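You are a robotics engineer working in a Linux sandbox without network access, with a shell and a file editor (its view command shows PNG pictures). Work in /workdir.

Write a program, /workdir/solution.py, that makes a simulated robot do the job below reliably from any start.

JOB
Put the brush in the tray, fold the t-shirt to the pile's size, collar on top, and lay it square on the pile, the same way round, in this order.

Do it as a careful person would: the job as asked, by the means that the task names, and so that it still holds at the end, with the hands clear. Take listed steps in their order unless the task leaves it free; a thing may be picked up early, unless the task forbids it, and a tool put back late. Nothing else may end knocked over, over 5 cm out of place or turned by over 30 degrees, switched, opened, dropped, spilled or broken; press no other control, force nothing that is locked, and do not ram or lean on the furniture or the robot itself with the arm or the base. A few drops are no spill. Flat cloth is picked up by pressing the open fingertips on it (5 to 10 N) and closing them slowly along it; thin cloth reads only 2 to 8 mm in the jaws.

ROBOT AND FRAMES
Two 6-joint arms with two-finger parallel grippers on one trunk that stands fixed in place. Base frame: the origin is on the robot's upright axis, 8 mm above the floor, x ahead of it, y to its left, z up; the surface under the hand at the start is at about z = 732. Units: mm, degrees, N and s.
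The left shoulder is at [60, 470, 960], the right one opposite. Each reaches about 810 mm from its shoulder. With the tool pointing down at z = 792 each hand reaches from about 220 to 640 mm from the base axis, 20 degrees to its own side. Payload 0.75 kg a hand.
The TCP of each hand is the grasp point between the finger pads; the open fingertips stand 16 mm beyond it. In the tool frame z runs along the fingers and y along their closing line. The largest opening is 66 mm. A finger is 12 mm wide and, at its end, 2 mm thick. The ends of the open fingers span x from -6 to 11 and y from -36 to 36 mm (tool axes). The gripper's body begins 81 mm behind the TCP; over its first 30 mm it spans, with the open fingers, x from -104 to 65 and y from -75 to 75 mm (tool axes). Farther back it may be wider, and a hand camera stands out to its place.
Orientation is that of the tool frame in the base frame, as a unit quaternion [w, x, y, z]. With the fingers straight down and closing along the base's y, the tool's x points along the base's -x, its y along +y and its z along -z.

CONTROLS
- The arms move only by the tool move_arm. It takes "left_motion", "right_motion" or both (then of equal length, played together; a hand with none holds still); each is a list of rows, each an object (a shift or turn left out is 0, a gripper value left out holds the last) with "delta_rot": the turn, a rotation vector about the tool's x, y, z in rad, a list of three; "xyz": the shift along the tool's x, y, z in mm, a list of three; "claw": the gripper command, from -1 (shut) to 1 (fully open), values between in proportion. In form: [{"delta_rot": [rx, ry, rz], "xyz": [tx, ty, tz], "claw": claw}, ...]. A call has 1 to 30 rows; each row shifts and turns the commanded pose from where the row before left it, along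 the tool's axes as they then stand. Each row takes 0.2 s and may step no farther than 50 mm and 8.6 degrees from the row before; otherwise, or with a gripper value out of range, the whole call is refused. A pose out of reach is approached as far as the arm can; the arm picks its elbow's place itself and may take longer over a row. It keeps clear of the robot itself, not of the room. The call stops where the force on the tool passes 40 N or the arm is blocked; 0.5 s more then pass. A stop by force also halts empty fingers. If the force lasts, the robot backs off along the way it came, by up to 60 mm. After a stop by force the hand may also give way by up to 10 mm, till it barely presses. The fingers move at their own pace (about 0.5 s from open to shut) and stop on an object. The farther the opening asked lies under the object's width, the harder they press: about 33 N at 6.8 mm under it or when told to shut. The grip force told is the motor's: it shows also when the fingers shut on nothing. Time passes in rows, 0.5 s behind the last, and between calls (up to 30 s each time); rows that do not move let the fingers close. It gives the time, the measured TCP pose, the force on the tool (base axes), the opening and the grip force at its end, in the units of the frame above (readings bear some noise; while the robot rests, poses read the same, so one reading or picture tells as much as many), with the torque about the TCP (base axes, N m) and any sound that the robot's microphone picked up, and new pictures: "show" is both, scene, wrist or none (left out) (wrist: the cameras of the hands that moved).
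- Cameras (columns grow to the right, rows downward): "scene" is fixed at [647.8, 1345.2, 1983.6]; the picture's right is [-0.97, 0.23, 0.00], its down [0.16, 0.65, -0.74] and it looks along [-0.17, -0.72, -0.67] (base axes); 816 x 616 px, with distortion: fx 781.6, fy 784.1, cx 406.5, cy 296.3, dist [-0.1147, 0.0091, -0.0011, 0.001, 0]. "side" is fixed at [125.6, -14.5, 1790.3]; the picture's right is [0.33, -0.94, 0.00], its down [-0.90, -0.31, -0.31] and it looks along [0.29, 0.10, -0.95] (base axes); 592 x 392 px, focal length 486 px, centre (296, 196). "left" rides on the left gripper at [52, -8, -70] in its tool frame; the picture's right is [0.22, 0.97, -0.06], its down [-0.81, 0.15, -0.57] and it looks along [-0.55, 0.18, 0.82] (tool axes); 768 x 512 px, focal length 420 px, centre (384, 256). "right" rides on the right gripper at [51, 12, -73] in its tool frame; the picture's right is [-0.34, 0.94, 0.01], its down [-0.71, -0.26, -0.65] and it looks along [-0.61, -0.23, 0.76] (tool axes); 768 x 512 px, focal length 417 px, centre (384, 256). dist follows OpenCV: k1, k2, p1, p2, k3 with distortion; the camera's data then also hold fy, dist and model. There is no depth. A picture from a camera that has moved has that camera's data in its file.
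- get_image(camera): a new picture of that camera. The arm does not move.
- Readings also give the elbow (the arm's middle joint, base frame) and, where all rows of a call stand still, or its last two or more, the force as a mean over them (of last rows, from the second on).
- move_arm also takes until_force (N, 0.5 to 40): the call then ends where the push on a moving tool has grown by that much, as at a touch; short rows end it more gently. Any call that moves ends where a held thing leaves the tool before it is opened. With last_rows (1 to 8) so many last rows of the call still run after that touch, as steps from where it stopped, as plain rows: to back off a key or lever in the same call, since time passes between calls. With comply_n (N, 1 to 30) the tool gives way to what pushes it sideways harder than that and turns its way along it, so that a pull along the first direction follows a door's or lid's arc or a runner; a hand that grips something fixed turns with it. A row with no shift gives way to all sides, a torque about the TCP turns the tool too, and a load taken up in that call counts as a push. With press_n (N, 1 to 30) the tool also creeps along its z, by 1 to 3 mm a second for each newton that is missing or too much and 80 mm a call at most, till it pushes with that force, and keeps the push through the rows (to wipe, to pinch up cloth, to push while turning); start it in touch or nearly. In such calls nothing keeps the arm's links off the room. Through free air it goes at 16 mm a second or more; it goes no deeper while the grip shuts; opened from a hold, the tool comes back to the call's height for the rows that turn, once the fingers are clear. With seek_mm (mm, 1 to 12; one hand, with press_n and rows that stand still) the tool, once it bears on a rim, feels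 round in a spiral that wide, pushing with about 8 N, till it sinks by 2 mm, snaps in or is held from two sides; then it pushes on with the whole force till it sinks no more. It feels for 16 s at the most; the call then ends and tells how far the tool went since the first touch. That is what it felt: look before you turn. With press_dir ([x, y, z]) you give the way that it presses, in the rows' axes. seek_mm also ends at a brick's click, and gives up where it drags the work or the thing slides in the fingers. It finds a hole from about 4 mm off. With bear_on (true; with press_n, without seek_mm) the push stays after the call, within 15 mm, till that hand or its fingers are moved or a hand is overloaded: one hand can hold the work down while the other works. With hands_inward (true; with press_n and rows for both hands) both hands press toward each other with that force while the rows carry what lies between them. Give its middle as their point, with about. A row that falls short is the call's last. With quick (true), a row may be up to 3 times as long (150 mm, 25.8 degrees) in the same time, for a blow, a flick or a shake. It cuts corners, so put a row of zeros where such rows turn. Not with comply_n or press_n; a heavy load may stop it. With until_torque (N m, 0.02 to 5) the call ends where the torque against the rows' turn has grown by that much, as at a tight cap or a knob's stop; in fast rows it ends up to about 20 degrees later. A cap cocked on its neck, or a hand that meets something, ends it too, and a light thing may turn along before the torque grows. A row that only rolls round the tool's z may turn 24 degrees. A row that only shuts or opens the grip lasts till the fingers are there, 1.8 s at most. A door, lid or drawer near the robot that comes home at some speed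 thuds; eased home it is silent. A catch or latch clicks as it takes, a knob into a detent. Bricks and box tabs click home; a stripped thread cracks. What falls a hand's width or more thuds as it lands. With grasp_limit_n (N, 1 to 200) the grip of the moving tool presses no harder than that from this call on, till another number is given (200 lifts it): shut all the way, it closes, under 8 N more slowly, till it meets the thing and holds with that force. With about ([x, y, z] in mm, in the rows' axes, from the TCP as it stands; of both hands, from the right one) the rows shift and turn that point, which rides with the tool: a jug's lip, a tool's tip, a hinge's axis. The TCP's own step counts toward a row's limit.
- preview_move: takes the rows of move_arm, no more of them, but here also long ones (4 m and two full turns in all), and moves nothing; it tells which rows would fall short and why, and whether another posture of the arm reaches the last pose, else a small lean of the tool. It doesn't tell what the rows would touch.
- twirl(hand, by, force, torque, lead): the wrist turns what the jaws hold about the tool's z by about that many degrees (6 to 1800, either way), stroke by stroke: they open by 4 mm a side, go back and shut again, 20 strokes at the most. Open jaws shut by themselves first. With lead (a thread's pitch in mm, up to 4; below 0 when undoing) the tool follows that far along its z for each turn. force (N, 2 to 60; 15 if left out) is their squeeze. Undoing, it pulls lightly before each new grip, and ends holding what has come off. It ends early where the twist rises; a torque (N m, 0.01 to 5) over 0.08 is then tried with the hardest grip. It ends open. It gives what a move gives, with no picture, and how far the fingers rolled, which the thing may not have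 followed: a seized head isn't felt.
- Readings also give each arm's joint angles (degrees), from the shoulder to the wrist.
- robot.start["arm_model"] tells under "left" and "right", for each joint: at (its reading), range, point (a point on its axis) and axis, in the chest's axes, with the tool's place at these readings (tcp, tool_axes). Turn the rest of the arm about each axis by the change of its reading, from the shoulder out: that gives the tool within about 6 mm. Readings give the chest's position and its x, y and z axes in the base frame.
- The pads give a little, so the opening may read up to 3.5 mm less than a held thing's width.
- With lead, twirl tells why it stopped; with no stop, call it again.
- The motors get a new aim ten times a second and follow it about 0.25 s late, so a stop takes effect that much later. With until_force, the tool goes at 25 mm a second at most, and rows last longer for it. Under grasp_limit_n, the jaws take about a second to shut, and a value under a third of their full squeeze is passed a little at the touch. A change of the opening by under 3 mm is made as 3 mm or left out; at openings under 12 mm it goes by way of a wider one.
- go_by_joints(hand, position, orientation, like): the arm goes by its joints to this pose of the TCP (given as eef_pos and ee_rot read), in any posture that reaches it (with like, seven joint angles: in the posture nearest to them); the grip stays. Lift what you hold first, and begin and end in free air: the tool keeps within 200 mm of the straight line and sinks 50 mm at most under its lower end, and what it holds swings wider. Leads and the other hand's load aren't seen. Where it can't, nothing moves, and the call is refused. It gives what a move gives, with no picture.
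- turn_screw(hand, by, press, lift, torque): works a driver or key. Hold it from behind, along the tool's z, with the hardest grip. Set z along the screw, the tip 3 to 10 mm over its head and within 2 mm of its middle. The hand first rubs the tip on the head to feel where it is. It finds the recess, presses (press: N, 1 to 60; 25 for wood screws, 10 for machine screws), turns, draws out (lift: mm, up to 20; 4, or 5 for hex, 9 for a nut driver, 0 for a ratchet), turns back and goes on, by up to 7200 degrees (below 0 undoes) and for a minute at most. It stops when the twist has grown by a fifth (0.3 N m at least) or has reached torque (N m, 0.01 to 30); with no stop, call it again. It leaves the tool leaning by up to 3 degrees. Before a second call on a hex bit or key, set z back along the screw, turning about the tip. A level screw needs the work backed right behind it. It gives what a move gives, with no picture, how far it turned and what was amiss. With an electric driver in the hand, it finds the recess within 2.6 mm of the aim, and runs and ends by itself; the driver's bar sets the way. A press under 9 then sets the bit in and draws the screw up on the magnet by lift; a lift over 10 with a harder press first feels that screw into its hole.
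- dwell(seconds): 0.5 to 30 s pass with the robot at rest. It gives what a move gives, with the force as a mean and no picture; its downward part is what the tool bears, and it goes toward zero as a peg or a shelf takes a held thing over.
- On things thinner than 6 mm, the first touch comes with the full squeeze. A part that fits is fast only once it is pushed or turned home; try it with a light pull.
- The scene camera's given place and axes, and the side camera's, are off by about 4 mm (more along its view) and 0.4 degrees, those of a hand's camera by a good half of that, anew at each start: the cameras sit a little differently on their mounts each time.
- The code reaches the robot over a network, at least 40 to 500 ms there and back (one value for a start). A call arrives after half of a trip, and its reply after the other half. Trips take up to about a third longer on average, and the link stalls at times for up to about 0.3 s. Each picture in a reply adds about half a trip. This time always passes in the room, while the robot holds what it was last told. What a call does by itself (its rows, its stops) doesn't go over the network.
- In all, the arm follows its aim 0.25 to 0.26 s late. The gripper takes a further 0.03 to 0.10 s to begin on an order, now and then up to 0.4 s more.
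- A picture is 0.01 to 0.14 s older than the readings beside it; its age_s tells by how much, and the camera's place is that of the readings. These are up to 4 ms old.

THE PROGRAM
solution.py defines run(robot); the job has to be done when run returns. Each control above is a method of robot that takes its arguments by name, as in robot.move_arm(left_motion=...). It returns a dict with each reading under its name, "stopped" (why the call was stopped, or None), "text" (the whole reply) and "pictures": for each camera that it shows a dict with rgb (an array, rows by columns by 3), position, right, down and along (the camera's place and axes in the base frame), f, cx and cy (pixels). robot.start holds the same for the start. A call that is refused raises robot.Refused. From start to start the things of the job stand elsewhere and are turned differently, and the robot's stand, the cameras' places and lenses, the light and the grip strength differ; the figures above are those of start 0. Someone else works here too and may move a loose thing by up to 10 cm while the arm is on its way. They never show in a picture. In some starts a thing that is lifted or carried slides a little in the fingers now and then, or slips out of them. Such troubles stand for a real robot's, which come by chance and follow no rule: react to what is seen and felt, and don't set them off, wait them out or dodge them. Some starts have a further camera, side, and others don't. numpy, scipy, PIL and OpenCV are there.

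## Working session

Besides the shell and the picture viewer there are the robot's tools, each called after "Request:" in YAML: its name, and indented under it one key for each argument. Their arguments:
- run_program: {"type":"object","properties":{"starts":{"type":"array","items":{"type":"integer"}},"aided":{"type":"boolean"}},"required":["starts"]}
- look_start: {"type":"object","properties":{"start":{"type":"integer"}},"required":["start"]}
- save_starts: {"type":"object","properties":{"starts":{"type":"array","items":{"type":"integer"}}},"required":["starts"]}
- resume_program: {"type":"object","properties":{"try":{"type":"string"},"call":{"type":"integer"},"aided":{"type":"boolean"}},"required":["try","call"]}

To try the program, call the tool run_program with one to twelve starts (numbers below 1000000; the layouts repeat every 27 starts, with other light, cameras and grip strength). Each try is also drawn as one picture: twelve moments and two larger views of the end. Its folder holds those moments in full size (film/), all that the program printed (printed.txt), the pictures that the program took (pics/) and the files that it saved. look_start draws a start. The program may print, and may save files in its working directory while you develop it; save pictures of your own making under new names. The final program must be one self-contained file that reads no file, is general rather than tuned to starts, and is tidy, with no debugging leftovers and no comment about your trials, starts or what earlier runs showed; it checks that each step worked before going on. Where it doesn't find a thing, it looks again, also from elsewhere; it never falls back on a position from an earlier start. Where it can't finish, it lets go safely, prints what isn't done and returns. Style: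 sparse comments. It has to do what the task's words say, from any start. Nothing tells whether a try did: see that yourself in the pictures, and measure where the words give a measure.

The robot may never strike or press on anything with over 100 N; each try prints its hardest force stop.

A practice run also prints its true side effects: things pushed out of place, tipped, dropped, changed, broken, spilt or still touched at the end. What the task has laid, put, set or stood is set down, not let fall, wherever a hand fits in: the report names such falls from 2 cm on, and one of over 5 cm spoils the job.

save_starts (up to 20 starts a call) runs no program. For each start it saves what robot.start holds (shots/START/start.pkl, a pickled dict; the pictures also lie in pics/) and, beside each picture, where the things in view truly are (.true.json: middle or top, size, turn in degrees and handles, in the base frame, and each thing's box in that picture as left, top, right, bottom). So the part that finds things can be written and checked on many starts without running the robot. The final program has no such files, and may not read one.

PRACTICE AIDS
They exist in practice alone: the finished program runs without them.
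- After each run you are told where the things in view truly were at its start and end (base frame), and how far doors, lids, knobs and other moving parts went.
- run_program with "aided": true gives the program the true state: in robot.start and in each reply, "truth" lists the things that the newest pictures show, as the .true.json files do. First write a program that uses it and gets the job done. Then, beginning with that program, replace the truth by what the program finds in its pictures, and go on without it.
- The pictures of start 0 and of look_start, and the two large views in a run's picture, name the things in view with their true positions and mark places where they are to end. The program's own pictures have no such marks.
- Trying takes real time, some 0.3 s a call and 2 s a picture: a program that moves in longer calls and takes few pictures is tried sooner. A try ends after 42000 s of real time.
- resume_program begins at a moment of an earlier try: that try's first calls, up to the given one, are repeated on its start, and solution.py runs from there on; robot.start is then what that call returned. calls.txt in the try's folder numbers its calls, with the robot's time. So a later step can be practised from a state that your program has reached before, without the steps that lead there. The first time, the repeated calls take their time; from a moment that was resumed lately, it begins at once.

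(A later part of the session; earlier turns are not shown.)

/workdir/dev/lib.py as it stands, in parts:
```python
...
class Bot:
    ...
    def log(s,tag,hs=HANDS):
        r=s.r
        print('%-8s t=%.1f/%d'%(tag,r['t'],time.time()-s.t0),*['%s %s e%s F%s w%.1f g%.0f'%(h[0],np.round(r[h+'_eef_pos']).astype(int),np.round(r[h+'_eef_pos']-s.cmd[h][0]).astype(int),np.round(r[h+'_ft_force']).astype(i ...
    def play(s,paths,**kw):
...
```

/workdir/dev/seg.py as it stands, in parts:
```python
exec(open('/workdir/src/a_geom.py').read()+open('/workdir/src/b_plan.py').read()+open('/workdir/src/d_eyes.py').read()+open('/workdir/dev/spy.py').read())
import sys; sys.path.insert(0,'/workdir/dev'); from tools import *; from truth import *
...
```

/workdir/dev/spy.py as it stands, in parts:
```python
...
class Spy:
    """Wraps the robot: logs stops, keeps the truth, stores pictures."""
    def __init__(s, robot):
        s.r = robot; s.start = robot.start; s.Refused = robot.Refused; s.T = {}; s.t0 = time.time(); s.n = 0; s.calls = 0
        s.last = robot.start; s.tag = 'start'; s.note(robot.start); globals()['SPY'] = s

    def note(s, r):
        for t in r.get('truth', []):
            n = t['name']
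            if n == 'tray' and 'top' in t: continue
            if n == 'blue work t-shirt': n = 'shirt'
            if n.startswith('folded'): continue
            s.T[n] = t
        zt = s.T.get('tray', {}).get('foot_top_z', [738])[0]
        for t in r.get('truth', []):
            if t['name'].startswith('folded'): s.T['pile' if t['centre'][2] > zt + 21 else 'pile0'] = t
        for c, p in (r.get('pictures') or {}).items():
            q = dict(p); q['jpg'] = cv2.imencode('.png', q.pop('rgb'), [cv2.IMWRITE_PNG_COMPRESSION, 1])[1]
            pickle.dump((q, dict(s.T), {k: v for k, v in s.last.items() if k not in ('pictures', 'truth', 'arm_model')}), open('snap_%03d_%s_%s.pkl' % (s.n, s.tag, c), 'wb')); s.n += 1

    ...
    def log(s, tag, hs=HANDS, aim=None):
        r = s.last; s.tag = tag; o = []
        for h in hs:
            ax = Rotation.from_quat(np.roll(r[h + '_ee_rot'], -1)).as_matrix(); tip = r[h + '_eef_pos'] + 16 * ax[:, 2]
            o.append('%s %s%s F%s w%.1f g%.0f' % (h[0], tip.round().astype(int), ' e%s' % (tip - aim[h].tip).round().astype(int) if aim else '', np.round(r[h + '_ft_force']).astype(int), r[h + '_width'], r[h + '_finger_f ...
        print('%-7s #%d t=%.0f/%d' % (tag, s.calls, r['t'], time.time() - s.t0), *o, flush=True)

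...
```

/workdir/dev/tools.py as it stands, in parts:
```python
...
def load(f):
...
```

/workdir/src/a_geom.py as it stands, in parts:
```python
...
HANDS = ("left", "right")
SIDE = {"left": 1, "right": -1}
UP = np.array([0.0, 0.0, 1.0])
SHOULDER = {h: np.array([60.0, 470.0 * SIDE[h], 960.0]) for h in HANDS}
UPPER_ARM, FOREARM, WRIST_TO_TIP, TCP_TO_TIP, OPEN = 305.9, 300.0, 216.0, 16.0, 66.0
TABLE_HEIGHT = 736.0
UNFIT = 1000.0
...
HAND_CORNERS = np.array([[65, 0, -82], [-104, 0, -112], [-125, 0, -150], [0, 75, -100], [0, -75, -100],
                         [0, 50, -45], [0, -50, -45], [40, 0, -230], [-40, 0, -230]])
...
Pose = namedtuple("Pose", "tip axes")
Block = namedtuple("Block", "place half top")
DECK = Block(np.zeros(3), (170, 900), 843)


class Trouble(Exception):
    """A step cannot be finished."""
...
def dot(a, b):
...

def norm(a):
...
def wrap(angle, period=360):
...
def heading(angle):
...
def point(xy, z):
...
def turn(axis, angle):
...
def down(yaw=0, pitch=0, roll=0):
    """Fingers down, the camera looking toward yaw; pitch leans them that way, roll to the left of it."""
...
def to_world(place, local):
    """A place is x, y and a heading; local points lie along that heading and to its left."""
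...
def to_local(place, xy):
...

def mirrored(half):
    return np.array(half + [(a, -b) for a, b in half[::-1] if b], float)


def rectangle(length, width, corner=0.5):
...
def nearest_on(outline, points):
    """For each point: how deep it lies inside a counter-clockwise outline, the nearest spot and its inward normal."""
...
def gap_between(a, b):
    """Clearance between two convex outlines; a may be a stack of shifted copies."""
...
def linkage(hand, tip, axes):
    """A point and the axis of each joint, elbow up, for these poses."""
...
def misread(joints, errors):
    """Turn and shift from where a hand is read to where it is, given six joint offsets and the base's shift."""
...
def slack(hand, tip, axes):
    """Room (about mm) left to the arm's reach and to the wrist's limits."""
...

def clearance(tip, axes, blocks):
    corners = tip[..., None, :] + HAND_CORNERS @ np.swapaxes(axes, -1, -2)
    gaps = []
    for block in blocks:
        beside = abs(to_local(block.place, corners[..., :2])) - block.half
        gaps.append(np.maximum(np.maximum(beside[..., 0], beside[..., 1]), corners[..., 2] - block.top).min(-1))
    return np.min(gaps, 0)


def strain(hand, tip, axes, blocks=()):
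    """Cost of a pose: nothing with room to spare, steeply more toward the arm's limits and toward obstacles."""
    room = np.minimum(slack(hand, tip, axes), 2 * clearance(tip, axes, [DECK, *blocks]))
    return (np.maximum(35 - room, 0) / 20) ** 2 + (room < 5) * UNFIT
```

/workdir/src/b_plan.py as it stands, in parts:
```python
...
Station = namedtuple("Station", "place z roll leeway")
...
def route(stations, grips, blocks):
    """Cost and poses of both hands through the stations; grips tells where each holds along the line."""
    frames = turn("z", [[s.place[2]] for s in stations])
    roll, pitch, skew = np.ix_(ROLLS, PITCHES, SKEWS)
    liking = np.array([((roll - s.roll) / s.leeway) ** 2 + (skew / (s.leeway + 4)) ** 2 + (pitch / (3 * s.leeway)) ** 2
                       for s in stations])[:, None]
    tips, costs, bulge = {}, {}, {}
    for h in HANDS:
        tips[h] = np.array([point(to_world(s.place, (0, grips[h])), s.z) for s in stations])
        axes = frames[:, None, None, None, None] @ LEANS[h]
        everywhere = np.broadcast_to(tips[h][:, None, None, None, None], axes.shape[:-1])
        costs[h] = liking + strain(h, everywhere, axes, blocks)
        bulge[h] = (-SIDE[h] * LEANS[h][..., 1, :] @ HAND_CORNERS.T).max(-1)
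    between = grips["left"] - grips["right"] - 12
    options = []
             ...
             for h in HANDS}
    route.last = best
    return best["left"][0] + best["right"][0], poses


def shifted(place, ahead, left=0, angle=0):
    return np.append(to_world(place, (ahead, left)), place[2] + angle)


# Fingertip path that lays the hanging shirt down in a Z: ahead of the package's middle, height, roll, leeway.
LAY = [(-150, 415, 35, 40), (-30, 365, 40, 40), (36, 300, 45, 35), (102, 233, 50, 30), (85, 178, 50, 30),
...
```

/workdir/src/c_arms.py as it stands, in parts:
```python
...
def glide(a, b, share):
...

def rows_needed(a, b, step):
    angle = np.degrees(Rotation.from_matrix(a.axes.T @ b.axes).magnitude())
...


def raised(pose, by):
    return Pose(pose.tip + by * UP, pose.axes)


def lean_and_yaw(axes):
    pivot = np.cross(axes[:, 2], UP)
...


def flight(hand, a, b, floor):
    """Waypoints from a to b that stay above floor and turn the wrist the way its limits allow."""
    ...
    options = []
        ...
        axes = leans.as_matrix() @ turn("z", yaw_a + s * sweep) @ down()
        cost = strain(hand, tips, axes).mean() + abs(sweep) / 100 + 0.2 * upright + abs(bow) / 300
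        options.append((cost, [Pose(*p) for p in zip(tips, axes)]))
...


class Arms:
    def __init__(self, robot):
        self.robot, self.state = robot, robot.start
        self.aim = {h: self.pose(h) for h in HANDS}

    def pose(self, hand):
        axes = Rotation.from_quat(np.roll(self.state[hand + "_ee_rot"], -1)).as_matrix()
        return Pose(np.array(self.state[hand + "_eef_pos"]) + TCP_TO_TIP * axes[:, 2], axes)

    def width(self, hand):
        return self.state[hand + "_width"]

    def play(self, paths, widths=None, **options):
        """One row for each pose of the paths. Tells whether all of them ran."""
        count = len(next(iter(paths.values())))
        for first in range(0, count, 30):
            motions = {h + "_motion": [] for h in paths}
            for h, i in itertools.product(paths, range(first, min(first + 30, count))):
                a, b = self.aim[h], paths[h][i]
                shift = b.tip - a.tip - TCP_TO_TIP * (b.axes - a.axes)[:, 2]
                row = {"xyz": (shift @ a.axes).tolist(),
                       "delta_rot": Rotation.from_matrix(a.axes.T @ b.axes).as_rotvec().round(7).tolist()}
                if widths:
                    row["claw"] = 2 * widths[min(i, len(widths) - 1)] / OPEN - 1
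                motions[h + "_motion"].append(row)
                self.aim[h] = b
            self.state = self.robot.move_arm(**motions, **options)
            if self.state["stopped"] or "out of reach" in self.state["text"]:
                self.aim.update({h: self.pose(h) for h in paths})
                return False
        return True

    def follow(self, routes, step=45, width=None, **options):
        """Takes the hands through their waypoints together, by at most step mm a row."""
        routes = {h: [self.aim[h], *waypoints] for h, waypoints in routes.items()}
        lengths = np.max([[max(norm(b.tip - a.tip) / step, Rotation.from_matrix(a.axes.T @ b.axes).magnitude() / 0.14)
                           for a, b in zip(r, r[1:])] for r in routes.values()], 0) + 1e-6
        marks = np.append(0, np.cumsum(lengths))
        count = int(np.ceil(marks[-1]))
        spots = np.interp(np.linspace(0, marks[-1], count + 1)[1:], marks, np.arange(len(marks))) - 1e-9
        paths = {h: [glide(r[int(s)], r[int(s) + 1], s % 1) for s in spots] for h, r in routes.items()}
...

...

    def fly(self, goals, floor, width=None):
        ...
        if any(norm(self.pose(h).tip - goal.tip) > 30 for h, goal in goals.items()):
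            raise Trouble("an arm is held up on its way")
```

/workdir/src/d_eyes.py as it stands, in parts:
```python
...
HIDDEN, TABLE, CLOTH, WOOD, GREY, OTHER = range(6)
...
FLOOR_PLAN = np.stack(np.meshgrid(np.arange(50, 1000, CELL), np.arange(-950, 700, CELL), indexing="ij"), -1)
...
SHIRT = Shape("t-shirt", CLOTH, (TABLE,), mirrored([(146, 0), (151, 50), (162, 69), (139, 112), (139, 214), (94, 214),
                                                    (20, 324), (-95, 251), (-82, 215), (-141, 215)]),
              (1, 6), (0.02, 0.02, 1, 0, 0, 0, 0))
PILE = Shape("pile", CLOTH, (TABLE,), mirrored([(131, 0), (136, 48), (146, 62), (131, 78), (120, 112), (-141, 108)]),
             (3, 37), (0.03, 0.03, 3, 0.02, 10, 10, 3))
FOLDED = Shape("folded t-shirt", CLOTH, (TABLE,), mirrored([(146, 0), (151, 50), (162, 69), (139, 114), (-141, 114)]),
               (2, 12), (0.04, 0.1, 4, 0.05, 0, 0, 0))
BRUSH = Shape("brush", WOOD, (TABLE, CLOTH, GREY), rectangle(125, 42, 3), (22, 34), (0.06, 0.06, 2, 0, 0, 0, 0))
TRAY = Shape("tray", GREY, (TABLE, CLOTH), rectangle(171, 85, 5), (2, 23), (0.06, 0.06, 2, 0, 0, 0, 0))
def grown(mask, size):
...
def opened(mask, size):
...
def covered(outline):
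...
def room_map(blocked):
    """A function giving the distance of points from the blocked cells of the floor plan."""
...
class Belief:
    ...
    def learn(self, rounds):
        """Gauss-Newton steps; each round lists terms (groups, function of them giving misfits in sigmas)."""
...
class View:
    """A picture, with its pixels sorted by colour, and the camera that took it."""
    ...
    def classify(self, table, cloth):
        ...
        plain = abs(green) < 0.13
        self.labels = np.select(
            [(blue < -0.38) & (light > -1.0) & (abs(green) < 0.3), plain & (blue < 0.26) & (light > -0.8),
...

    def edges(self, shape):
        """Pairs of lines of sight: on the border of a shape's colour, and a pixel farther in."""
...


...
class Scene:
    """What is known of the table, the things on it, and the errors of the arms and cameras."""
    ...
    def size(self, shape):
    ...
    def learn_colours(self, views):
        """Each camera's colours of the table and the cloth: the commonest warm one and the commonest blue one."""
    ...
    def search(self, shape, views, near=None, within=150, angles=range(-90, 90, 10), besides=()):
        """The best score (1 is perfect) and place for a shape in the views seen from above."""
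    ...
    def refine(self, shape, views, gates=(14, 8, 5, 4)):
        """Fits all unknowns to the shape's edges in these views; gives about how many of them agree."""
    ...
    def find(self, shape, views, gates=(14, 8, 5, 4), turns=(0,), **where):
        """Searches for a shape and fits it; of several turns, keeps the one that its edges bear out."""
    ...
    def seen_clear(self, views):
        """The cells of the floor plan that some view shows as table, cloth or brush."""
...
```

View /tmp/a.png

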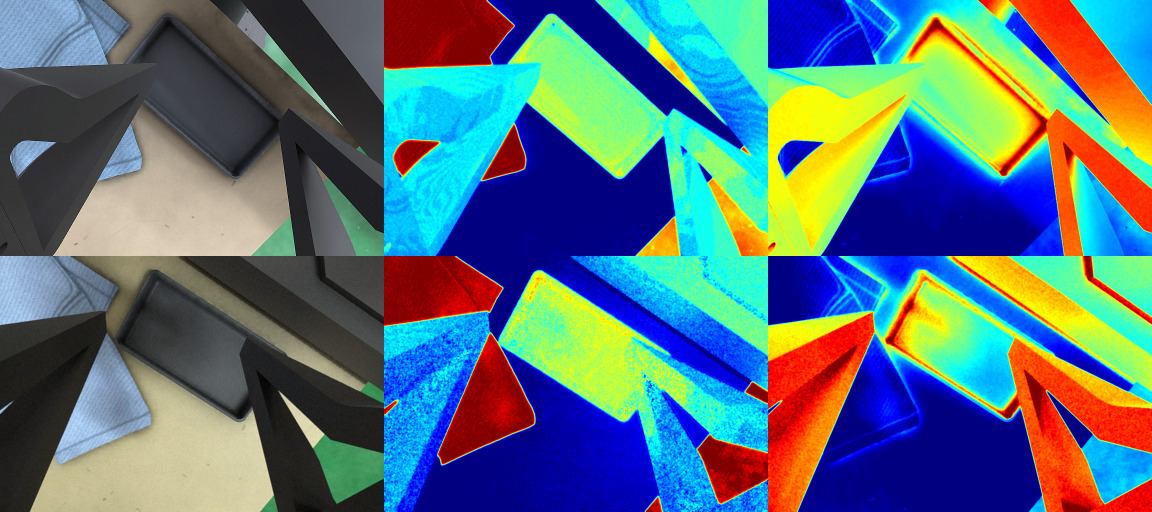

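```bash
cd /workdir && python3 - <<'EOF'
s=open('src/d_eyes.py').read()
a=s.index("        self.labels = np.select("); b=s.index("    def edges")
s=s[:a]+'''        rules = [(WOOD, (blue < -0.38) & (light > -1.0) & (abs(green) < 0.3)),
                 (TABLE, plain & (blue < 0.26) & (light > -0.7)),
                 (CLOTH, plain & (blue > 0.76) & (light > -0.7)),
                 (HIDDEN, self.fingers > 0),
                 (TABLE, plain & (blue < 0.15) & (light > -1.3)),
                 (CLOTH, plain & (blue > 0.82) & (light > -1.3)),
                 (GREY, plain & (blue > 0.3) & (light < 0))]
        self.labels = np.select([r[1] for r in rules], [r[0] for r in rules], OTHER).astype(np.uint8)

'''+s[b:]
open('src/d_eyes.py','w').write(s)

s=open('src/a_geom.py').read()
s=s.replace('''Block = namedtuple("Block", "place half top")
DECK = Block(np.zeros(3), (170, 900), 843)
''','')
s=s[:s.index('def clearance')]+'''def box(place, half, top):
    """An obstacle, as a function that gives the distance of points from it."""
    def distance(points):
        beside = abs(to_local(np.asarray(place), points[..., :2])) - half
        return np.maximum(np.maximum(beside[..., 0], beside[..., 1]), points[..., 2] - top)
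    return distance


def deck(points):
    return np.maximum(points[..., 0] - DECK_FRONT, points[..., 2] - DECK_TOP)


def strain(hand, tip, axes, obstacles):
    """Cost of a pose: nothing with room to spare, steeply more toward the arm's limits and toward obstacles."""
    corners = tip[..., None, :] + HAND_CORNERS @ np.swapaxes(axes, -1, -2)
    room = np.min([slack(hand, tip, axes)] + [2 * distance(corners).min(-1) for distance in (deck, *obstacles)], 0)
    return (np.maximum(35 - room, 0) / 20) ** 2 + (room < 5) * UNFIT
'''
s=s.replace("TABLE_HEIGHT = 736.0","DECK_FRONT, DECK_TOP, TABLE_HEIGHT = 168.0, 842.0, 736.0")
s=s.replace('''def mirrored''','''def shifted(place, ahead, left=0, angle=0):
    return np.append(to_world(place, (ahead, left)), place[2] + angle)


def mirrored''')
open('src/a_geom.py','w').write(s)

s=open('src/b_plan.py').read()
s=s[:s.index('def shifted')].replace('blocks','obstacles')+'''# Rows of: distance ahead of the folded shirt's middle, height, roll, leeway.
# LAY lowers the hanging shirt in a Z, so that both sides end up under its front. TAKE slides under its near edge.
HALF_WIDTH = 114
LAY = [(-150, 415, 35, 40), (-30, 365, 40, 40), (34, 298, 45, 35), (97, 228, 50, 30), (80, 174, 50, 30),
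       (-3, 127, 40, 25), (-60, 74, 40, 20), (-90, 22, 40, 12)]
TAKE = [(-HALF_WIDTH - 5, 70, 40, 20), (-HALF_WIDTH - 5, 16, 40, 8), (25 - HALF_WIDTH, 2, 40, 6), (-82, 70, 40, 30)]


def stations_over(place, z, rows):
    return [Station(shifted(place, ahead), z + height, roll, leeway) for ahead, height, roll, leeway in rows]


def first_fold(line, spot, z):
    """Stations that pinch the flat shirt on a fold line, lift and turn it, and lay it down at spot."""
    lay = stations_over(spot, z, LAY)
    lift = [Station(line + share * (lay[0].place - line), z + 60 + (lay[0].z - z - 60) * share ** 1.3, min(35, 70 * share), 35)
            for share in (0, 0.2, 0.4, 0.6, 0.8)]
    return [Station(line, z + 45, 0, 10), Station(line, z - 8, 0, 0)] + lift + lay


def second_fold(spot, goal, z, top):
    """Stations that take the folded shirt by its near edge, lift it clear and lay it on the pile."""
    lay, high = stations_over(goal, top, LAY), shifted(spot, -100)
    lift = [Station(shifted(spot, -55), z + 250, 45, 35), Station(high, z + 400, 40, 40),
            Station((high + lay[0].place) / 2, lay[0].z + 25, 40, 40)]
    return stations_over(spot, z, TAKE) + lift + lay


# ---------------------------------------------------------------- sliding the pile

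GYRATION = 100.0


def slide(place, spot, path):
    """The places that the pile passes when a spot on it is drawn along a path; it swings in behind like a trailer."""
    angle, places, instability = place[2], [], 0
    for here, step in zip(path, np.diff(path, axis=0, prepend=path[:1])):
        arm = to_world(np.array([0, 0, angle]), spot) / (GYRATION ** 2 + dot(spot, spot))
        angle += np.degrees(arm[0] * step[1] - arm[1] * step[0])
        instability = max(0, instability - arm @ step)
        places.append(np.append(here - to_world(np.array([0, 0, angle]), spot), angle))
    return np.array(places), instability


def best_stroke(place, goal, outline, room, reach):
    """The spot to press and the places passed, for a stroke that brings the pile nearest to goal."""
    s = np.linspace(0, 1, 31)[:, None]
    options = []
    for along, across, bow in itertools.product(np.arange(-90, 91, 22.5), range(-60, 61, 20), (0, 0.1, -0.1, 0.2, -0.2)):
        spot = np.array([along, across])
        start, end = to_world(place, spot), to_world(goal, spot)
        path = start + s * (end - start) + 4 * s * (1 - s) * bow * (end - start)[::-1] * (1, -1)
        places, instability = slide(place, spot, path)
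        gaps = np.array([room(to_world(p, outline)).min() for p in places[::2]])
        cost = (wrap(places[-1, 2] - goal[2]) / 4) ** 2 + (2 * instability) ** 2 + abs(bow) + (norm(spot) / 200) ** 2
        cost += (max(0, min(25, gaps[0], gaps[-1]) - gaps.min()) / 4) ** 2 + reach(path[::10])
        cost += (max(0, min(place[0], goal[0]) - places[:, 0].min()) / 15) ** 2
        options.append((cost, spot, places))
    return min(options, key=lambda o: o[0])[1:]
'''
s=s.replace('''((roll - s.roll) / s.leeway) ** 2 + (skew / (s.leeway + 4)) ** 2 + (pitch / (3 * s.leeway)) ** 2
                       for s''','''((roll - s.roll) / (s.leeway + 0.3)) ** 2 + (skew / (s.leeway + 12)) ** 2
                       + (pitch / (2 * s.leeway + 22)) ** 2 for s''').replace("    route.last = best\n","")
open('src/b_plan.py','w').write(s)

s=open('src/c_arms.py').read()
s=s.replace("def flight(hand, a, b, floor):","def flight(hand, a, b, floor, obstacles):").replace("strain(hand, tips, axes).mean()","strain(hand, tips, axes, obstacles).mean()")
a=s.index('def rows_needed'); b=s.index('def raised')
s=s[:a]+s[b:]
s=s.replace('''def lean_and_yaw''','''def withdrawn(pose, by):
    return Pose(pose.tip - by * pose.axes[:, 2], pose.axes)


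def gaping(pose, width):
    """The pose that keeps a leaning hand's lower fingertip in place when it opens to this width."""
    across = pose.axes[:, 1] * np.sign(pose.axes[2, 1])
    return Pose(pose.tip + max(width - 8, 0) / 2 * across, pose.axes)


def lean_and_yaw''')
s=s[:s.index('class Arms')]+'''class Arms:
    """Moves the hands to true poses, allowing for the joint offsets that the cameras have shown."""

    def __init__(self, robot, belief):
        self.robot, self.belief, self.state = robot, belief, robot.start
        self.command = {h: self.reading(h) for h in HANDS}

    def reading(self, hand):
        axes = Rotation.from_quat(np.roll(self.state[hand + "_ee_rot"], -1)).as_matrix()
        return Pose(np.array(self.state[hand + "_eef_pos"]) + TCP_TO_TIP * axes[:, 2], axes)

    def as_true(self, hand, read):
        swing, shift = misread(linkage(hand, *read), self.belief[hand + " arm"])
        return Pose(swing @ read.tip + shift, swing @ read.axes)

    def as_read(self, hand, true):
        swing, shift = misread(linkage(hand, *true), -self.belief[hand + " arm"])
        return Pose(swing @ true.tip + shift, swing @ true.axes)

    def pose(self, hand):
        return self.as_true(hand, self.reading(hand))

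    def aim(self, hand):
        return self.as_true(hand, self.command[hand])

    def width(self, hand):
        return self.state[hand + "_width"]

    def push(self, hand):
        return self.state[hand + "_ft_force"][2]

    def play(self, paths, widths=None):
        """One row for each pose, as read, of the paths. Tells whether all of them ran."""
        count = len(next(iter(paths.values())))
        for first in range(0, count, 30):
            motions = {h + "_motion": [] for h in paths}
            for h, i in itertools.product(paths, range(first, min(first + 30, count))):
                a, b = self.command[h], paths[h][i]
                shift = b.tip - a.tip - TCP_TO_TIP * (b.axes - a.axes)[:, 2]
                row = {"xyz": (shift @ a.axes).round(4).tolist(),
                       "delta_rot": Rotation.from_matrix(a.axes.T @ b.axes).as_rotvec().round(7).tolist()}
                if widths:
                    row["claw"] = float(min(2 * widths[min(i, len(widths) - 1)] / OPEN - 1, 1))
                motions[h + "_motion"].append(row)
                self.command[h] = b
            self.state = self.robot.move_arm(**motions)
            if self.state["stopped"] or "out of reach" in self.state["text"]:
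                self.command.update({h: self.reading(h) for h in paths})
                return False
        return True

    def follow(self, routes, step=45, width=None):
        """Takes the hands through their waypoints together, by at most step mm a row."""
        routes = {h: [self.command[h]] + [self.as_read(h, p) for p in waypoints] for h, waypoints in routes.items()}
        lengths = np.max([[max(norm(b.tip - a.tip) / step, Rotation.from_matrix(a.axes.T @ b.axes).magnitude() / 0.14)
                           for a, b in zip(r, r[1:])] for r in routes.values()], 0) + 1e-6
        marks = np.append(0, np.cumsum(lengths))
        spots = np.linspace(0, marks[-1], int(np.ceil(marks[-1])) + 1)[1:]
        spots = np.interp(spots, marks, np.arange(len(marks))) - 1e-9
        paths = {h: [glide(r[int(s)], r[int(s) + 1], s % 1) for s in spots] for h, r in routes.items()}
        return self.play(paths, None if width is None else [width])

    def move(self, goals, **options):
        return self.follow({h: [goal] for h, goal in goals.items()}, **options)

    def grip(self, hand, width):
        self.play({hand: [self.command[hand]]}, [width])

    def settle(self, goals, within=3):
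        """Makes up for most of what the soft joints leave the hands short of their goals."""
        off = {h: goal for h, goal in goals.items() if norm(self.pose(h).tip - goal.tip) > within}
        if off:
            self.command.update({h: glide(self.as_read(h, goal), self.reading(h), 0.7) for h, goal in off.items()})
            self.move(off, step=20)

    def fly(self, goals, floor, obstacles, width=None):
        for step in (45, 20):
            if self.follow({h: flight(h, self.aim(h), goal, floor, obstacles) for h, goal in goals.items()}, step, width):
                return True
        return all(norm(self.pose(h).tip - goal.tip) < 25 for h, goal in goals.items())

    def touch_down(self, goals, force, most=30):
        """Lowers the hands slowly to where they should touch, and on until each bears down with about this force."""
        sunk = dict.fromkeys(goals, 0.5 * force)
        moving = goals
        while moving and self.move({h: raised(goals[h], -sunk[h]) for h in moving}, step=8):
            moving = [h for h in goals if self.push(h) < force - 2 and sunk[h] < most]
            sunk.update({h: sunk[h] + np.clip(0.7 * (force - self.push(h)), 4, 7) for h in moving})
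        return sunk
'''
open('src/c_arms.py','w').write(s)
EOF
cat > src/e_job.py <<'EOF'


# ---------------------------------------------------------------- the job

FIXED = ("scene", "side")
VIEWING = np.array([down(*angles) for angles in itertools.product(range(0, 360, 15), range(-30, 31, 10), range(-30, 31, 15))])
GRASPING = np.array(list(itertools.product((0, 180), range(-30, 46, 5), range(-35, 36, 5))))


class Job:
    def __init__(self, robot):
        self.robot, self.scene = robot, Scene()
        self.arms = Arms(robot, self.scene.belief)
        self.lenses, self.obstacles = {}, {}
        self.right_limit = -600.0
        self.clear = self.home = self.spot = self.dock = self.collar_side = None

    # ---- looking and getting about

    def view(self, name, picture):
        on_hand = (self.arms.reading(name), self.arms.width(name)) if name in HANDS else ()
        view = View(self.scene.belief, name, picture, *on_hand)
        if name in self.scene.palettes:
            view.classify(*self.scene.palettes[name])
        if on_hand:
            tip, axes = on_hand[0]
            self.lenses[name] = (view.position - tip) @ axes, view.axes @ (0, -0.2, 0.98) @ axes
        return view

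    def look(self, *cameras):
        cameras = [c for c in cameras if c != "side" or c in self.robot.start["pictures"]]
        return [self.view(c, self.robot.get_image(camera=c)["pictures"][c]) for c in cameras]

    def hazards(self):
        """The table, the unknown room beyond its right end, and the things found on it."""
        table, limit = self.scene.table, self.right_limit
        return [lambda points: np.minimum(points[..., 2] - table, points[..., 1] - limit),
                *(box(*o) for o in self.obstacles.values())]

    def fly(self, goals, height=130, width=None):
        if not self.arms.fly(goals, self.scene.table + height, self.hazards(), width):
            raise Trouble("an arm is held up on its way")

    def vantage(self, hand, target, distance):
        """A pose from which the hand's camera looks down on target."""
        lens, sight = self.lenses[hand]
        tips = point(target, self.scene.table) - VIEWING @ (lens + distance * sight)
        slant = np.degrees(np.arccos(np.clip(-(VIEWING @ sight)[:, 2], -1, 1)))
        change = np.degrees(Rotation.from_matrix(self.arms.aim(hand).axes.T @ VIEWING).magnitude())
        costs = strain(hand, tips, VIEWING, self.hazards()) + (slant / 18) ** 2 + (change / 90) ** 2
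        if costs.min() > UNFIT:
            easy = SHOULDER[hand][:2] + (380, -100 * SIDE[hand])
            return self.vantage(hand, easy + 0.8 * (target[:2] - easy), 0.95 * distance + 15)
        return Pose(tips[costs.argmin()], VIEWING[costs.argmin()])

    def look_down(self, targets, distance, *cameras):
        self.fly({h: self.vantage(h, target, distance) for h, target in targets.items()}, width=OPEN)
        return self.look(*targets, *cameras)

    def parked(self, hand):
        return Pose(np.array([370, 400 * SIDE[hand], self.scene.table + 300]), down(-65 * SIDE[hand]))

    def easiest(self, hand, tips, axes, extra=0):
        costs = strain(hand, np.broadcast_to(tips, axes.shape[:-1]), axes, self.hazards()) + extra
        return costs.min(), costs.argmin()

    def approach(self, goals):
        """Brings both hands to neighbouring poses, each from its own side."""
        self.fly({h: Pose(goal.tip + (0, 130 * SIDE[h], 70), goal.axes) for h, goal in goals.items()}, width=OPEN)
        if not self.arms.follow({h: [raised(goal, 40), goal] for h, goal in goals.items()}):
            self.arms.move(goals, step=20)

    def hunt(self, shape, views, hand, targets, **how):
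        """Finds a shape in the views, adding views of the targets for as long as it does not show."""
        for target in targets:
            if self.scene.find(shape, views, **how):
                return
            views += self.look_down({hand: target}, 400, *FIXED)
        if not self.scene.find(shape, views, **how):
            raise Trouble(f"the {shape.name} is not to be seen")

    @staticmethod
    def sweep(hand):
        return [SHOULDER[hand][:2] + r * heading(-SIDE[hand] * a) for r, a in ((330, 30), (400, -5), (580, 10), (600, 35))]

    def survey(self):
        scene = self.scene
        views = [self.view(*item) for item in self.robot.start["pictures"].items()]
        self.fly({h: self.parked(h) for h in HANDS}, width=OPEN)
        views += self.look(*HANDS, *FIXED)
        scene.learn_colours(views)
        wide = (50, 35, 25, 16, 10, 6, 4, 4)
        score, shirt = scene.search(SHIRT, views, angles=range(0, 360, 10))
        if score < 0.4:
            shirt = np.array([420, 0, 180])
        views += self.look_down({h: shirt[:2] + (0, 240 * SIDE[h]) for h in HANDS}, 400, *FIXED)
        self.fly({h: Pose(point(shirt[:2] + (-70, 230 * SIDE[h]), scene.table + 170), turn("y", -35) @ down(-90 * SIDE[h], -5))
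                  for h in HANDS})
        views += self.look(*HANDS)
        scene.learn_colours(views)
        self.hunt(SHIRT, views, "right", self.sweep("right"), gates=wide, angles=range(0, 360, 6))
        self.hunt(PILE, views, "right", self.sweep("right"), besides=[SHIRT], turns=(0, 180))
        self.hunt(TRAY, views, "left", self.sweep("left"), near=SHOULDER["left"], within=560)
        self.right_limit = scene.outline(PILE)[:, 1].min() - 75
        views += self.look_down({"left": scene.place(TRAY), "right": scene.place(PILE)}, 380, *FIXED)
        self.hunt(PILE, views, "right", [], besides=[SHIRT], turns=(0, 180))
        scene.refine(TRAY, views[-4:])
        self.hunt(BRUSH, views, "right", self.sweep("right")[::-1])
        self.clear = scene.seen_clear(views) | grown(covered(scene.outline(BRUSH)), 9) | covered(scene.outline(TRAY))

    # ---- the brush

    def brush_grasp(self, hand, floor):
        place = self.scene.place(BRUSH)
        axes = np.array([down(place[2] + yaw, pitch, roll) for yaw, pitch, roll in GRASPING])
        tips = point(place, floor + 26) + 8 * axes[..., 2]
        cost, i = self.easiest(hand, tips, axes, (GRASPING[:, 1] / 22) ** 2 + (GRASPING[:, 2] / 12) ** 2)
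        return cost, Pose(tips[i], axes[i]), GRASPING[i, 1]

    def holds_brush(self, hand):
        return 25 < self.arms.width(hand) < 56

    def floor_under(self, place):
        return self.scene.table + 7 * (nearest_on(self.scene.outline(SHIRT), place[None, :2])[0][0] > 0)

    def seek_brush(self, hand):
        views = self.look_down({hand: self.scene.place(BRUSH)}, 300, *FIXED)
        self.hunt(BRUSH, views, hand, self.sweep(hand))
        return views

    def pick_brush(self, hand):
        """Gives the pitch at which the hand holds the brush, or None if it was not where it was expected."""
        arms, scene = self.arms, self.scene
        place = scene.place(BRUSH)
        cost, grasp, pitch = self.brush_grasp(hand, self.floor_under(place))
        self.fly({hand: withdrawn(grasp, 75)}, 100, OPEN)
        for distance in (75, 35):
            arms.settle({hand: withdrawn(grasp, distance)})
            if not scene.find(BRUSH, self.look(hand), near=place):
                return None
            now = scene.place(BRUSH)
            swing = wrap(now[2] - place[2], 180)
            if norm(now[:2] - place[:2]) > 20 or abs(swing) > 12:
                return None
            grasp, place = Pose(grasp.tip + point(now - place, 0), turn("z", swing) @ grasp.axes), now
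            if not arms.move({hand: withdrawn(grasp, max(0, distance - 40))}, step=14):
                return None
        arms.grip(hand, 0)
        if self.holds_brush(hand):
            arms.move({hand: raised(grasp, 40)}, step=20)
        return pitch if self.holds_brush(hand) else None

    def tray_pose(self, hand, pitch):
        place = self.scene.place(TRAY)
        axes = np.array([down(place[2] + yaw, pitch) for yaw in (0, 180)])
        tips = point(place, self.scene.table + 30) + 8 * axes[..., 2]
        cost, i = self.easiest(hand, tips, axes)
        return Pose(tips[i], axes[i])

    def relay_pose(self, hand, other, pitch):
        """Where to set the brush down for the other hand to take it upright."""
        options = []
        for x, y, yaw in itertools.product(range(340, 481, 20), range(-40, 121, 20), range(0, 91, 15)):
            spot, yaw = np.array([x, -SIDE[hand] * y]), -SIDE[hand] * yaw
            axes = down(yaw, pitch)
            tip = point(spot, self.floor_under(spot) + 26) + 8 * axes[:, 2]
            cost = strain(hand, tip, axes, self.hazards()) + self.easiest(other, tip, np.array([down(yaw), down(yaw + 180)]))[0]
            cost += (norm(spot - self.scene.place(SHIRT)[:2]) / 150) ** 2 + (max(0, self.scene.place(SHIRT)[0] - 70 - x) / 25) ** 2
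            options.append((cost + abs(abs(yaw) - 70) / 100, Pose(tip, axes)))
        return min(options, key=lambda o: o[0])[1]

    def carry_brush(self, hand, goal, height):
        self.arms.fly({hand: raised(goal, height)}, goal.tip[2] + height, self.hazards())
        return self.holds_brush(hand)

    def set_brush_down(self, hand, goal):
        arms = self.arms
        arms.move({hand: raised(goal, 12)}, step=14)
        arms.touch_down({hand: goal}, 6, most=16)
        arms.grip(hand, arms.width(hand) + 14)
        arms.move({hand: withdrawn(goal, 70)}, step=25)

    def brush_in_tray(self):
        scene = self.scene
        return nearest_on(scene.outline(TRAY), scene.outline(BRUSH))[0].min() > 0

    def stow_brush(self):
        scene = self.scene
        for _ in range(9):
            costs = {h: self.brush_grasp(h, scene.table)[0] for h in HANDS}
            hand, other = HANDS if costs["left"] < max(4, costs["right"]) else HANDS[::-1]
            if costs[hand] > UNFIT + 15:
                raise Trouble("the brush is out of reach")
            if SIDE[other] * self.arms.pose(other).tip[1] < 330:
                self.fly({other: self.parked(other)})
            pitch = self.pick_brush(hand)
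            if pitch is not None and hand == "left":
                goal = self.tray_pose(hand, pitch)
                for _ in range(3):
                    if not self.carry_brush(hand, goal, 42):
                        break
                    self.arms.settle({hand: raised(goal, 42)})
                    before = scene.place(TRAY)
                    views = self.look(*FIXED, hand)
                    score, now = scene.search(TRAY, views, near=before)
                    if score < 0.7 or norm(now[:2] - before[:2]) < 18 or scene.search(TRAY, views, near=before, within=8)[0] > score - 0.15:
                        self.set_brush_down(hand, goal)
                        break
                    scene.find(TRAY, views, near=before)
                    goal = self.tray_pose(hand, pitch)
            elif pitch is not None:
                goal = self.relay_pose(hand, other, pitch)
                if self.carry_brush(hand, goal, 45):
                    self.set_brush_down(hand, goal)
            views = self.seek_brush(hand)
            if hand == "left":
                scene.refine(TRAY, views)
                if self.brush_in_tray():
                    self.obstacles["tray"] = scene.place(TRAY), scene.size(TRAY) / 2, scene.table + 45
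                    return
        raise Trouble("the brush does not end up in the tray")

    # ---- the t-shirt

    def room(self, *outlines):
        blocked = opened(~self.clear, 3)
        for outline in (self.scene.outline(TRAY), *outlines):
            blocked |= covered(outline)
        return blocked

    def fold_line(self):
        return shifted(shifted(self.scene.place(SHIRT), 0, 0, -90 * self.collar_side), -HALF_WIDTH) * (1, 1, 0) + (
            0, 0, wrap(self.scene.place(SHIRT)[2] - 90 * self.collar_side))

    def choose_pinch(self):
        options = []
        for side, at_collar, at_bottom in itertools.product((1, -1), (112, 95), (112, 95, 80, 62)):
            self.collar_side = side
            grips = dict(zip(HANDS[::side], (side * at_collar, -side * at_bottom)))
            stations = first_fold(self.fold_line(), np.zeros(3), self.scene.table)[:3]
            cost = route(stations, grips, self.hazards())[0] + ((112 - at_collar) ** 2 + (112 - at_bottom) ** 2) / 25 ** 2
            options.append((cost, side, grips))
        cost, self.collar_side, grips = min(options, key=lambda o: o[0])
        return grips

    def choose_places(self, grips):
        """Where to fold the shirt, and where to bring the pile, so that both hands reach both."""
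        z, room, hazards = self.scene.table, room_map(self.room()), self.hazards()
        footprint, even = rectangle(2 * HALF_WIDTH + 10, 310, 20), {h: 110 * SIDE[h] for h in HANDS}
        rim = np.linspace(footprint, np.roll(footprint, 1, 0), 6).reshape(-1, 2)

        def rated(xs, ys, angles, height, rows, gap):
            places = [np.array(p, float) for p in itertools.product(xs, ys, angles)]
            return [(route(stations_over(p, height, rows), even, hazards)[0] + (30 / room(to_world(p, rim)).min()) ** 2, p)
                    for p in places if room(to_world(p, rim)).min() > gap]

        docks = rated(range(430, 551, 30), range(-240, -139, 25), (-12, 0, 12), self.scene.top(PILE), LAY[1::2], 10)
        spots = rated(range(450, 601, 30), range(70, 211, 28), range(-30, 31, 15), z, TAKE[1:] + LAY[3:4], 30)
        pairs = {}
        for (spot_cost, spot), (dock_cost, dock) in itertools.product(spots, docks):
            if gap_between(to_world(spot, footprint), to_world(dock, footprint)) > 35:
                cost = spot_cost + 2 * dock_cost + self.collar_side * dock[2] / 15
                pairs.setdefault(tuple(spot), []).append((cost, spot, dock))
        best = sorted((min(p, key=lambda o: o[0]) for p in pairs.values()), key=lambda o: o[0])[:30]
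        if not best:
            raise Trouble("there is no room to fold the t-shirt")
        cost, self.spot, self.dock = min(((cost + route(first_fold(self.fold_line(), spot, z), grips, hazards)[0], spot, dock)
                                          for cost, spot, dock in best), key=lambda o: o[0])
        return cost

    def holds_cloth(self):
        return all(2 < self.arms.width(h) < 25 for h in HANDS)

    def learn_height(self, thickness):
        """Both hands bear on the table through this much cloth."""
        def resting(hand):
            pose = self.arms.reading(hand)
            corners = pose.tip + np.array([[x, y * self.arms.width(hand) / 2, 0] for x in (-6, 11) for y in (-1, 1)]) @ pose.axes.T

            def misfit(errors, table):
                swing, shift = misread(linkage(hand, *pose), errors)
                return ((corners @ swing[2]).min() + shift[2] - table - thickness) / 1.5
            return (hand + " arm", "table"), misfit
        self.scene.belief.learn([[resting(h) for h in HANDS if self.arms.push(h) > 7]])

    def lay(self, poses):
        """Carries the shirt through the rest of a route and lets go of it at the end."""
        arms, top = self.arms, -len(LAY)
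        for part, step in ((slice(None, top + 1), 35), (slice(top + 1, top + 4), 35), (slice(top + 4, None), 30)):
            goals = {h: p[part][-1] for h, p in poses.items()}
            if not arms.follow({h: p[part] for h, p in poses.items()}, step):
                arms.move(goals, step=step)
            NOTE(self, "lay", goals, FIXED)
            if not self.holds_cloth():
                raise Trouble("the t-shirt slipped from the fingers")
        arms.settle(goals, 4)
        arms.play({h: [arms.as_read(h, gaping(goal, w)) for w in (20, 32)] for h, goal in goals.items()}, [22, 34])
        back = (poses["left"][-1].tip - poses["left"][-3].tip) * (1, 1, 0)
        back /= norm(back)
        arms.follow({h: [Pose(gaping(goal, 34).tip + out * back + up * UP, goal.axes) for out, up in ((20, 10), (40, 35), (45, 90))]
                     for h, goal in goals.items()}, 25)

    def fold_shirt(self):
        arms, scene = self.arms, self.scene
        self.fly({h: self.parked(h) for h in HANDS}, width=OPEN)
        self.hunt(SHIRT, self.look(*HANDS, *FIXED), "right", [scene.place(SHIRT)], near=scene.place(SHIRT),
                  angles=scene.place(SHIRT)[2] + np.arange(-24, 25, 6))
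        grips = self.choose_pinch()
        cost = self.choose_places(grips)
        NOTE(self, "plan", None, (), self.collar_side, grips, self.spot, self.dock, round(cost, 1))
        if cost > UNFIT:
            raise Trouble("the t-shirt is out of reach")
        poses = route(first_fold(self.fold_line(), self.spot, scene.table), grips, self.hazards())[1]
        self.approach({h: p[0] for h, p in poses.items()})
        scene.refine(SHIRT, self.look(*HANDS))
        poses = route(first_fold(self.fold_line(), self.spot, scene.table), grips, self.hazards())[1]
        on_cloth = {h: raised(p[1], 12) for h, p in poses.items()}
        for force in (12, 16, 20):
            above = {h: raised(p, 22) for h, p in on_cloth.items()}
            arms.move(above, width=OPEN)
            arms.settle(above)
            NOTE(self, "above", above)
            sunk = arms.touch_down(on_cloth, force)
            NOTE(self, "press", on_cloth, (), sunk)
            widths = [54, 42, 30, 18, 6, 0, 0]
            pressed = {h: [raised(arms.command[h], 0.7 * (-1) ** k) for k in range(len(widths))] for h in HANDS}
            self.learn_height(1)
            arms.play(pressed, widths)
            NOTE(self, "pinch", on_cloth, HANDS)
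            if self.holds_cloth():
                break
        else:
            raise Trouble("the fingers get no hold of the t-shirt")
        poses = route(first_fold(self.fold_line(), self.spot, scene.table), grips, self.hazards())[1]
        self.lay({h: p[2:] for h, p in poses.items()})

    def measure_folded(self):
        scene = self.scene
        views = self.look_down({"left": self.spot, "right": scene.place(PILE)}, 400, *FIXED)
        self.hunt(FOLDED, views, "left", [self.spot + (0, 150, 0)], near=self.spot, within=120, besides=[PILE],
                  angles=self.spot[2] + 90 * self.collar_side + np.arange(-24, 25, 6), gates=(25, 16, 10, 7, 6))
        self.track_pile(scene.place(PILE), views)
        self.home = scene.place(PILE)
        NOTE(self, "folded")

    # ---- the pile

    def track_pile(self, expected, views=None, besides=(FOLDED,)):
        views = views or self.look_down({"right": expected}, 400, *FIXED)
        self.hunt(PILE, views, "right", self.sweep("right")[:2], near=expected, within=200, besides=besides,
                  angles=expected[2] + np.arange(-56, 57, 7))

    def draw_pile(self, goal, top, besides):
        """One stroke with the open fingertips pressed on the pile."""
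        arms, scene, hand = self.arms, self.scene, "right"
        blocked = self.room(*(scene.outline(shape) for shape in besides))
        blocked &= (FLOOR_PLAN[..., 0] > self.home[0] - 40) | (FLOOR_PLAN[..., 1] > self.dock[1] + 120)
        rim = np.linspace(PILE.outline, np.roll(PILE.outline, 1, 0), 4).reshape(-1, 2)
        reach = lambda path: (np.maximum(norm(path - SHOULDER[hand][:2]) - 560, 0).max() / 20) ** 2
        spot, places = best_stroke(scene.place(PILE), goal, rim, room_map(blocked), reach)
        tips = np.array([point(to_world(p, spot), top) for p in places])
        options = []
        for yaw, lean in itertools.product(range(0, 360, 30), (0, 15)):
            axes = turn("y", -lean) @ turn("z", (places[:, 2:] - places[15, 2] + yaw)) @ down()
            options.append((strain(hand, tips, axes, self.hazards()).max() + (wrap(yaw - 80) / 60) ** 2 + lean / 10, axes))
        path = [Pose(*p) for p in zip(tips, min(options, key=lambda o: o[0])[1])]
        self.fly({hand: raised(path[0], 22)}, top - scene.table + 60, OPEN)
        arms.settle({hand: raised(path[0], 22)}, 5)
        sunk = arms.touch_down({hand: path[0]}, 9, most=25)[hand]
        NOTE(self, "onpile", {hand: path[0]}, (), sunk, "spot", spot, "from", places[0], "to", places[-1], "goal", goal)
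        arms.follow({hand: [raised(p, -sunk) for p in path[1:]]}, 16)
        NOTE(self, "drawn", {hand: path[-1]}, ("side",))
        arms.move({hand: raised(arms.pose(hand), 50)}, step=25)
        return places[-1]

    def move_pile(self, goal, top, within, angle, besides=()):
        for _ in range(4):
            off = self.scene.place(PILE) - goal
            if norm(off[:2]) < within and abs(wrap(off[2])) < angle:
                return True
            self.track_pile(self.draw_pile(goal, top, besides), besides=besides)
            NOTE(self, "tracked")
        return False

    def lay_by(self):
        """A place beside the pile's own where it has room to turn."""
        way = self.scene.place(SHIRT)[:2] - self.home[:2]
        return self.home + point(110 * way / norm(way), 0)

    def fetch_pile(self):
        top = self.scene.top(PILE)
        self.fly({"left": self.parked("left")})
        self.move_pile(self.lay_by(), top, 60, 40, [FOLDED])
        self.move_pile(self.dock + (0, 0, 90 * self.collar_side), top, 18, 9, [FOLDED])

    def second_route(self):
        scene = self.scene
        spot, goal = (shifted(place, 0, 0, -90 * self.collar_side) for place in (scene.place(FOLDED), shifted(scene.place(PILE), -4)))
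        spot = shifted(spot, HALF_WIDTH - scene.size(FOLDED)[1] / 2)
        spot[2], goal[2] = wrap(spot[2]), wrap(goal[2])
        self.obstacles["pile"] = scene.place(PILE), scene.size(PILE) / 2, scene.top(PILE)
        return route(second_fold(spot, goal, scene.table, scene.top(PILE)), {h: 110 * SIDE[h] for h in HANDS}, self.hazards())

    def stack_shirt(self):
        arms, scene = self.arms, self.scene
        cost, poses = self.second_route()
        NOTE(self, "plan2", None, (), round(cost, 1))
        if cost > UNFIT:
            raise Trouble("the pile is out of the left hand's reach")
        self.approach({h: p[0] for h, p in poses.items()})
        views = self.look(*HANDS)
        scene.refine(FOLDED, views, (10, 6))
        cost, poses = self.second_route()
        inside = {h: gaping(p[2], 56) for h, p in poses.items()}
        back = (poses["left"][1].tip - poses["left"][2].tip) * (1, 1, 0)
        outside = {h: Pose(p.tip + 42 * back / norm(back), p.axes) for h, p in inside.items()}
        above = {h: raised(p, 16) for h, p in outside.items()}
        arms.move(above, step=25, width=56)
        arms.settle(above)
        NOTE(self, "above2", above)
        sunk = arms.touch_down(outside, 7, most=16)
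        NOTE(self, "touch2", outside, (), sunk)
        arms.move({h: raised(p, -sunk[h]) for h, p in inside.items()}, step=11)
        NOTE(self, "in2", inside, HANDS)
        widths = [44, 32, 20, 8, 0]
        arms.play({h: [arms.as_read(h, raised(gaping(p[2], w), -sunk[h] + 1.5 * (w == 0))) for w in widths] for h, p in poses.items()}, widths)
        NOTE(self, "shut2", {h: p[2] for h, p in poses.items()}, HANDS)
        if not self.holds_cloth():
            raise Trouble("the fingers get no hold of the folded t-shirt")
        self.lay({h: p[3:] for h, p in poses.items()})
        del self.obstacles["pile"]
        self.fly({"left": self.parked("left"), "right": self.parked("right")}, width=OPEN)
        NOTE(self, "stacked", None, FIXED)

    def return_pile(self):
        top = self.scene.top(PILE) + 10
        self.track_pile(self.scene.place(PILE), besides=())
        NOTE(self, "tracked")
        self.move_pile(self.lay_by(), top, 40, 14)
        self.move_pile(self.home + 0.08 * (self.lay_by() - self.home), top, 20, 10)


STEPS = ["survey", "stow_brush", "fold_shirt", "measure_folded", "fetch_pile", "stack_shirt", "return_pile"]
EOF
cat > dev/main.py <<'EOF'


def errs(job):
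    W = job.scene; T = SPY.T; o = []
    if 'tray' in T: o.append('zt%+.0f' % (W.table - T['tray']['foot_top_z'][0]))
    for sh, n in ((FOLDED if FOLDED.name in W.belief.slots else SHIRT, 'shirt'), (PILE, 'pile'), (BRUSH, 'brush'), (TRAY, 'tray')):
        if n in T and sh.name in W.belief.slots and (n in ('shirt', 'pile') or job.spot is None):
            e = W.place(sh) - SPY.place(n) - [0, 0, 90 * (n == 'tray')]; e[2] = wrap(e[2], 180 if n in ('brush', 'tray') else 360)
            o.append('%s%s%s' % (n[0], e.round().astype(int), W.size(sh).round().astype(int) if n in ('shirt', 'pile') else ''))
    return ' '.join(o)


def stackinfo():
    T = SPY.T; p = SPY.place('pile'); o = 'pile %s' % p.round()
    if 'pile0' in T: q = SPY.place('pile0'); o += ' low %s %d' % (to_local(p, q[:2]).round(), wrap(q[2] - p[2]))
    s = T['shirt']; f = p if norm(p[:2] - s['centre'][:2]) < 100 else SPY.place('shirt')
    return o + ' | shirt %s corners %s neck %s top %d' % (SPY.place('shirt').round(), to_local(f, np.array(s['corners'])[:, :2]).round().astype(int).tolist(), to_local(f, s['neck'][:2]).round(), s['top_z'] - T['tray']['foot_top_z'][0])


def NOTE(job, tag, goals=None, cams=(), *more):
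    SPY.tag = tag
    for c in cams: SPY.get_image(camera=c)
    A = job.arms; o = ['%s e%s F%s w%.1f g%.0f' % (h[0], (A.pose(h).tip - g.tip).round().astype(int), np.round(A.state[h + '_ft_force']).astype(int), A.width(h), A.state[h + '_finger_force']) for h, g in (goals or {}).items()]
    if tag in ('folded', 'tracked', 'stacked') and 'pile' in SPY.T: o += [errs(job), stackinfo()]
    print('%-7s #%d t=%.0f/%d' % (tag, SPY.calls, A.state['t'], time.time() - SPY.t0), *o, *more, flush=True)


def run(robot):
    S = Spy(robot); job = Job(S); steps = STEPS
    cfg = eval(open('/workdir/dev/cfg.py').read())
    if robot.start['t'] > 1:
        st = pickle.load(open('/workdir/runs/%s/ck_%s.pkl' % cfg['resume'], 'rb')); steps = STEPS[STEPS.index(cfg['resume'][1]) + 1:]
        vars(job.scene.belief).update(st['belief']); job.scene.palettes = st['pal']; job.arms.command = {h: Pose(*p) for h, p in st['cmd'].items()}
        vars(job).update(st['job']); S.calls = st['calls']; S.T = st['T']; S.start = dict(robot.start, pictures={'side': 0})
    if cfg.get('noside'): S.start = dict(S.start, pictures={k: v for k, v in S.start['pictures'].items() if k != 'side'})
    for step in steps:
        if step in cfg.get('skip', ()): continue
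        S.tag = step
        try: getattr(job, step)()
        except Trouble as e:
            print('TROUBLE', step, e); return
        job.arms.state = S.dwell(seconds=.5)
        pickle.dump(dict(belief=vars(job.scene.belief), pal=job.scene.palettes, cmd={h: tuple(p) for h, p in job.arms.command.items()}, calls=S.calls, T=S.T,
                         job={k: v for k, v in vars(job).items() if k not in ('robot', 'scene', 'arms')}), open('ck_%s.pkl' % step, 'wb'))
        print('== %s #%d t=%.0f/%d' % (step, S.calls, job.arms.state['t'], time.time() - S.t0), errs(job) if step in STEPS[:2] else '', flush=True)
        if step == cfg.get('stop'): return
EOF
cat > build.sh <<'EOF'
#!/bin/sh
cd /workdir; echo "$1" > dev/cfg.py; cat src/a_geom.py src/b_plan.py src/c_arms.py src/d_eyes.py src/e_job.py dev/spy.py dev/main.py > solution.py; python3 -c "exec(open('solution.py').read())"
EOF
chmod +x build.sh; ./build.sh "dict(stop='stow_brush')"
```

```text
(no output)
```

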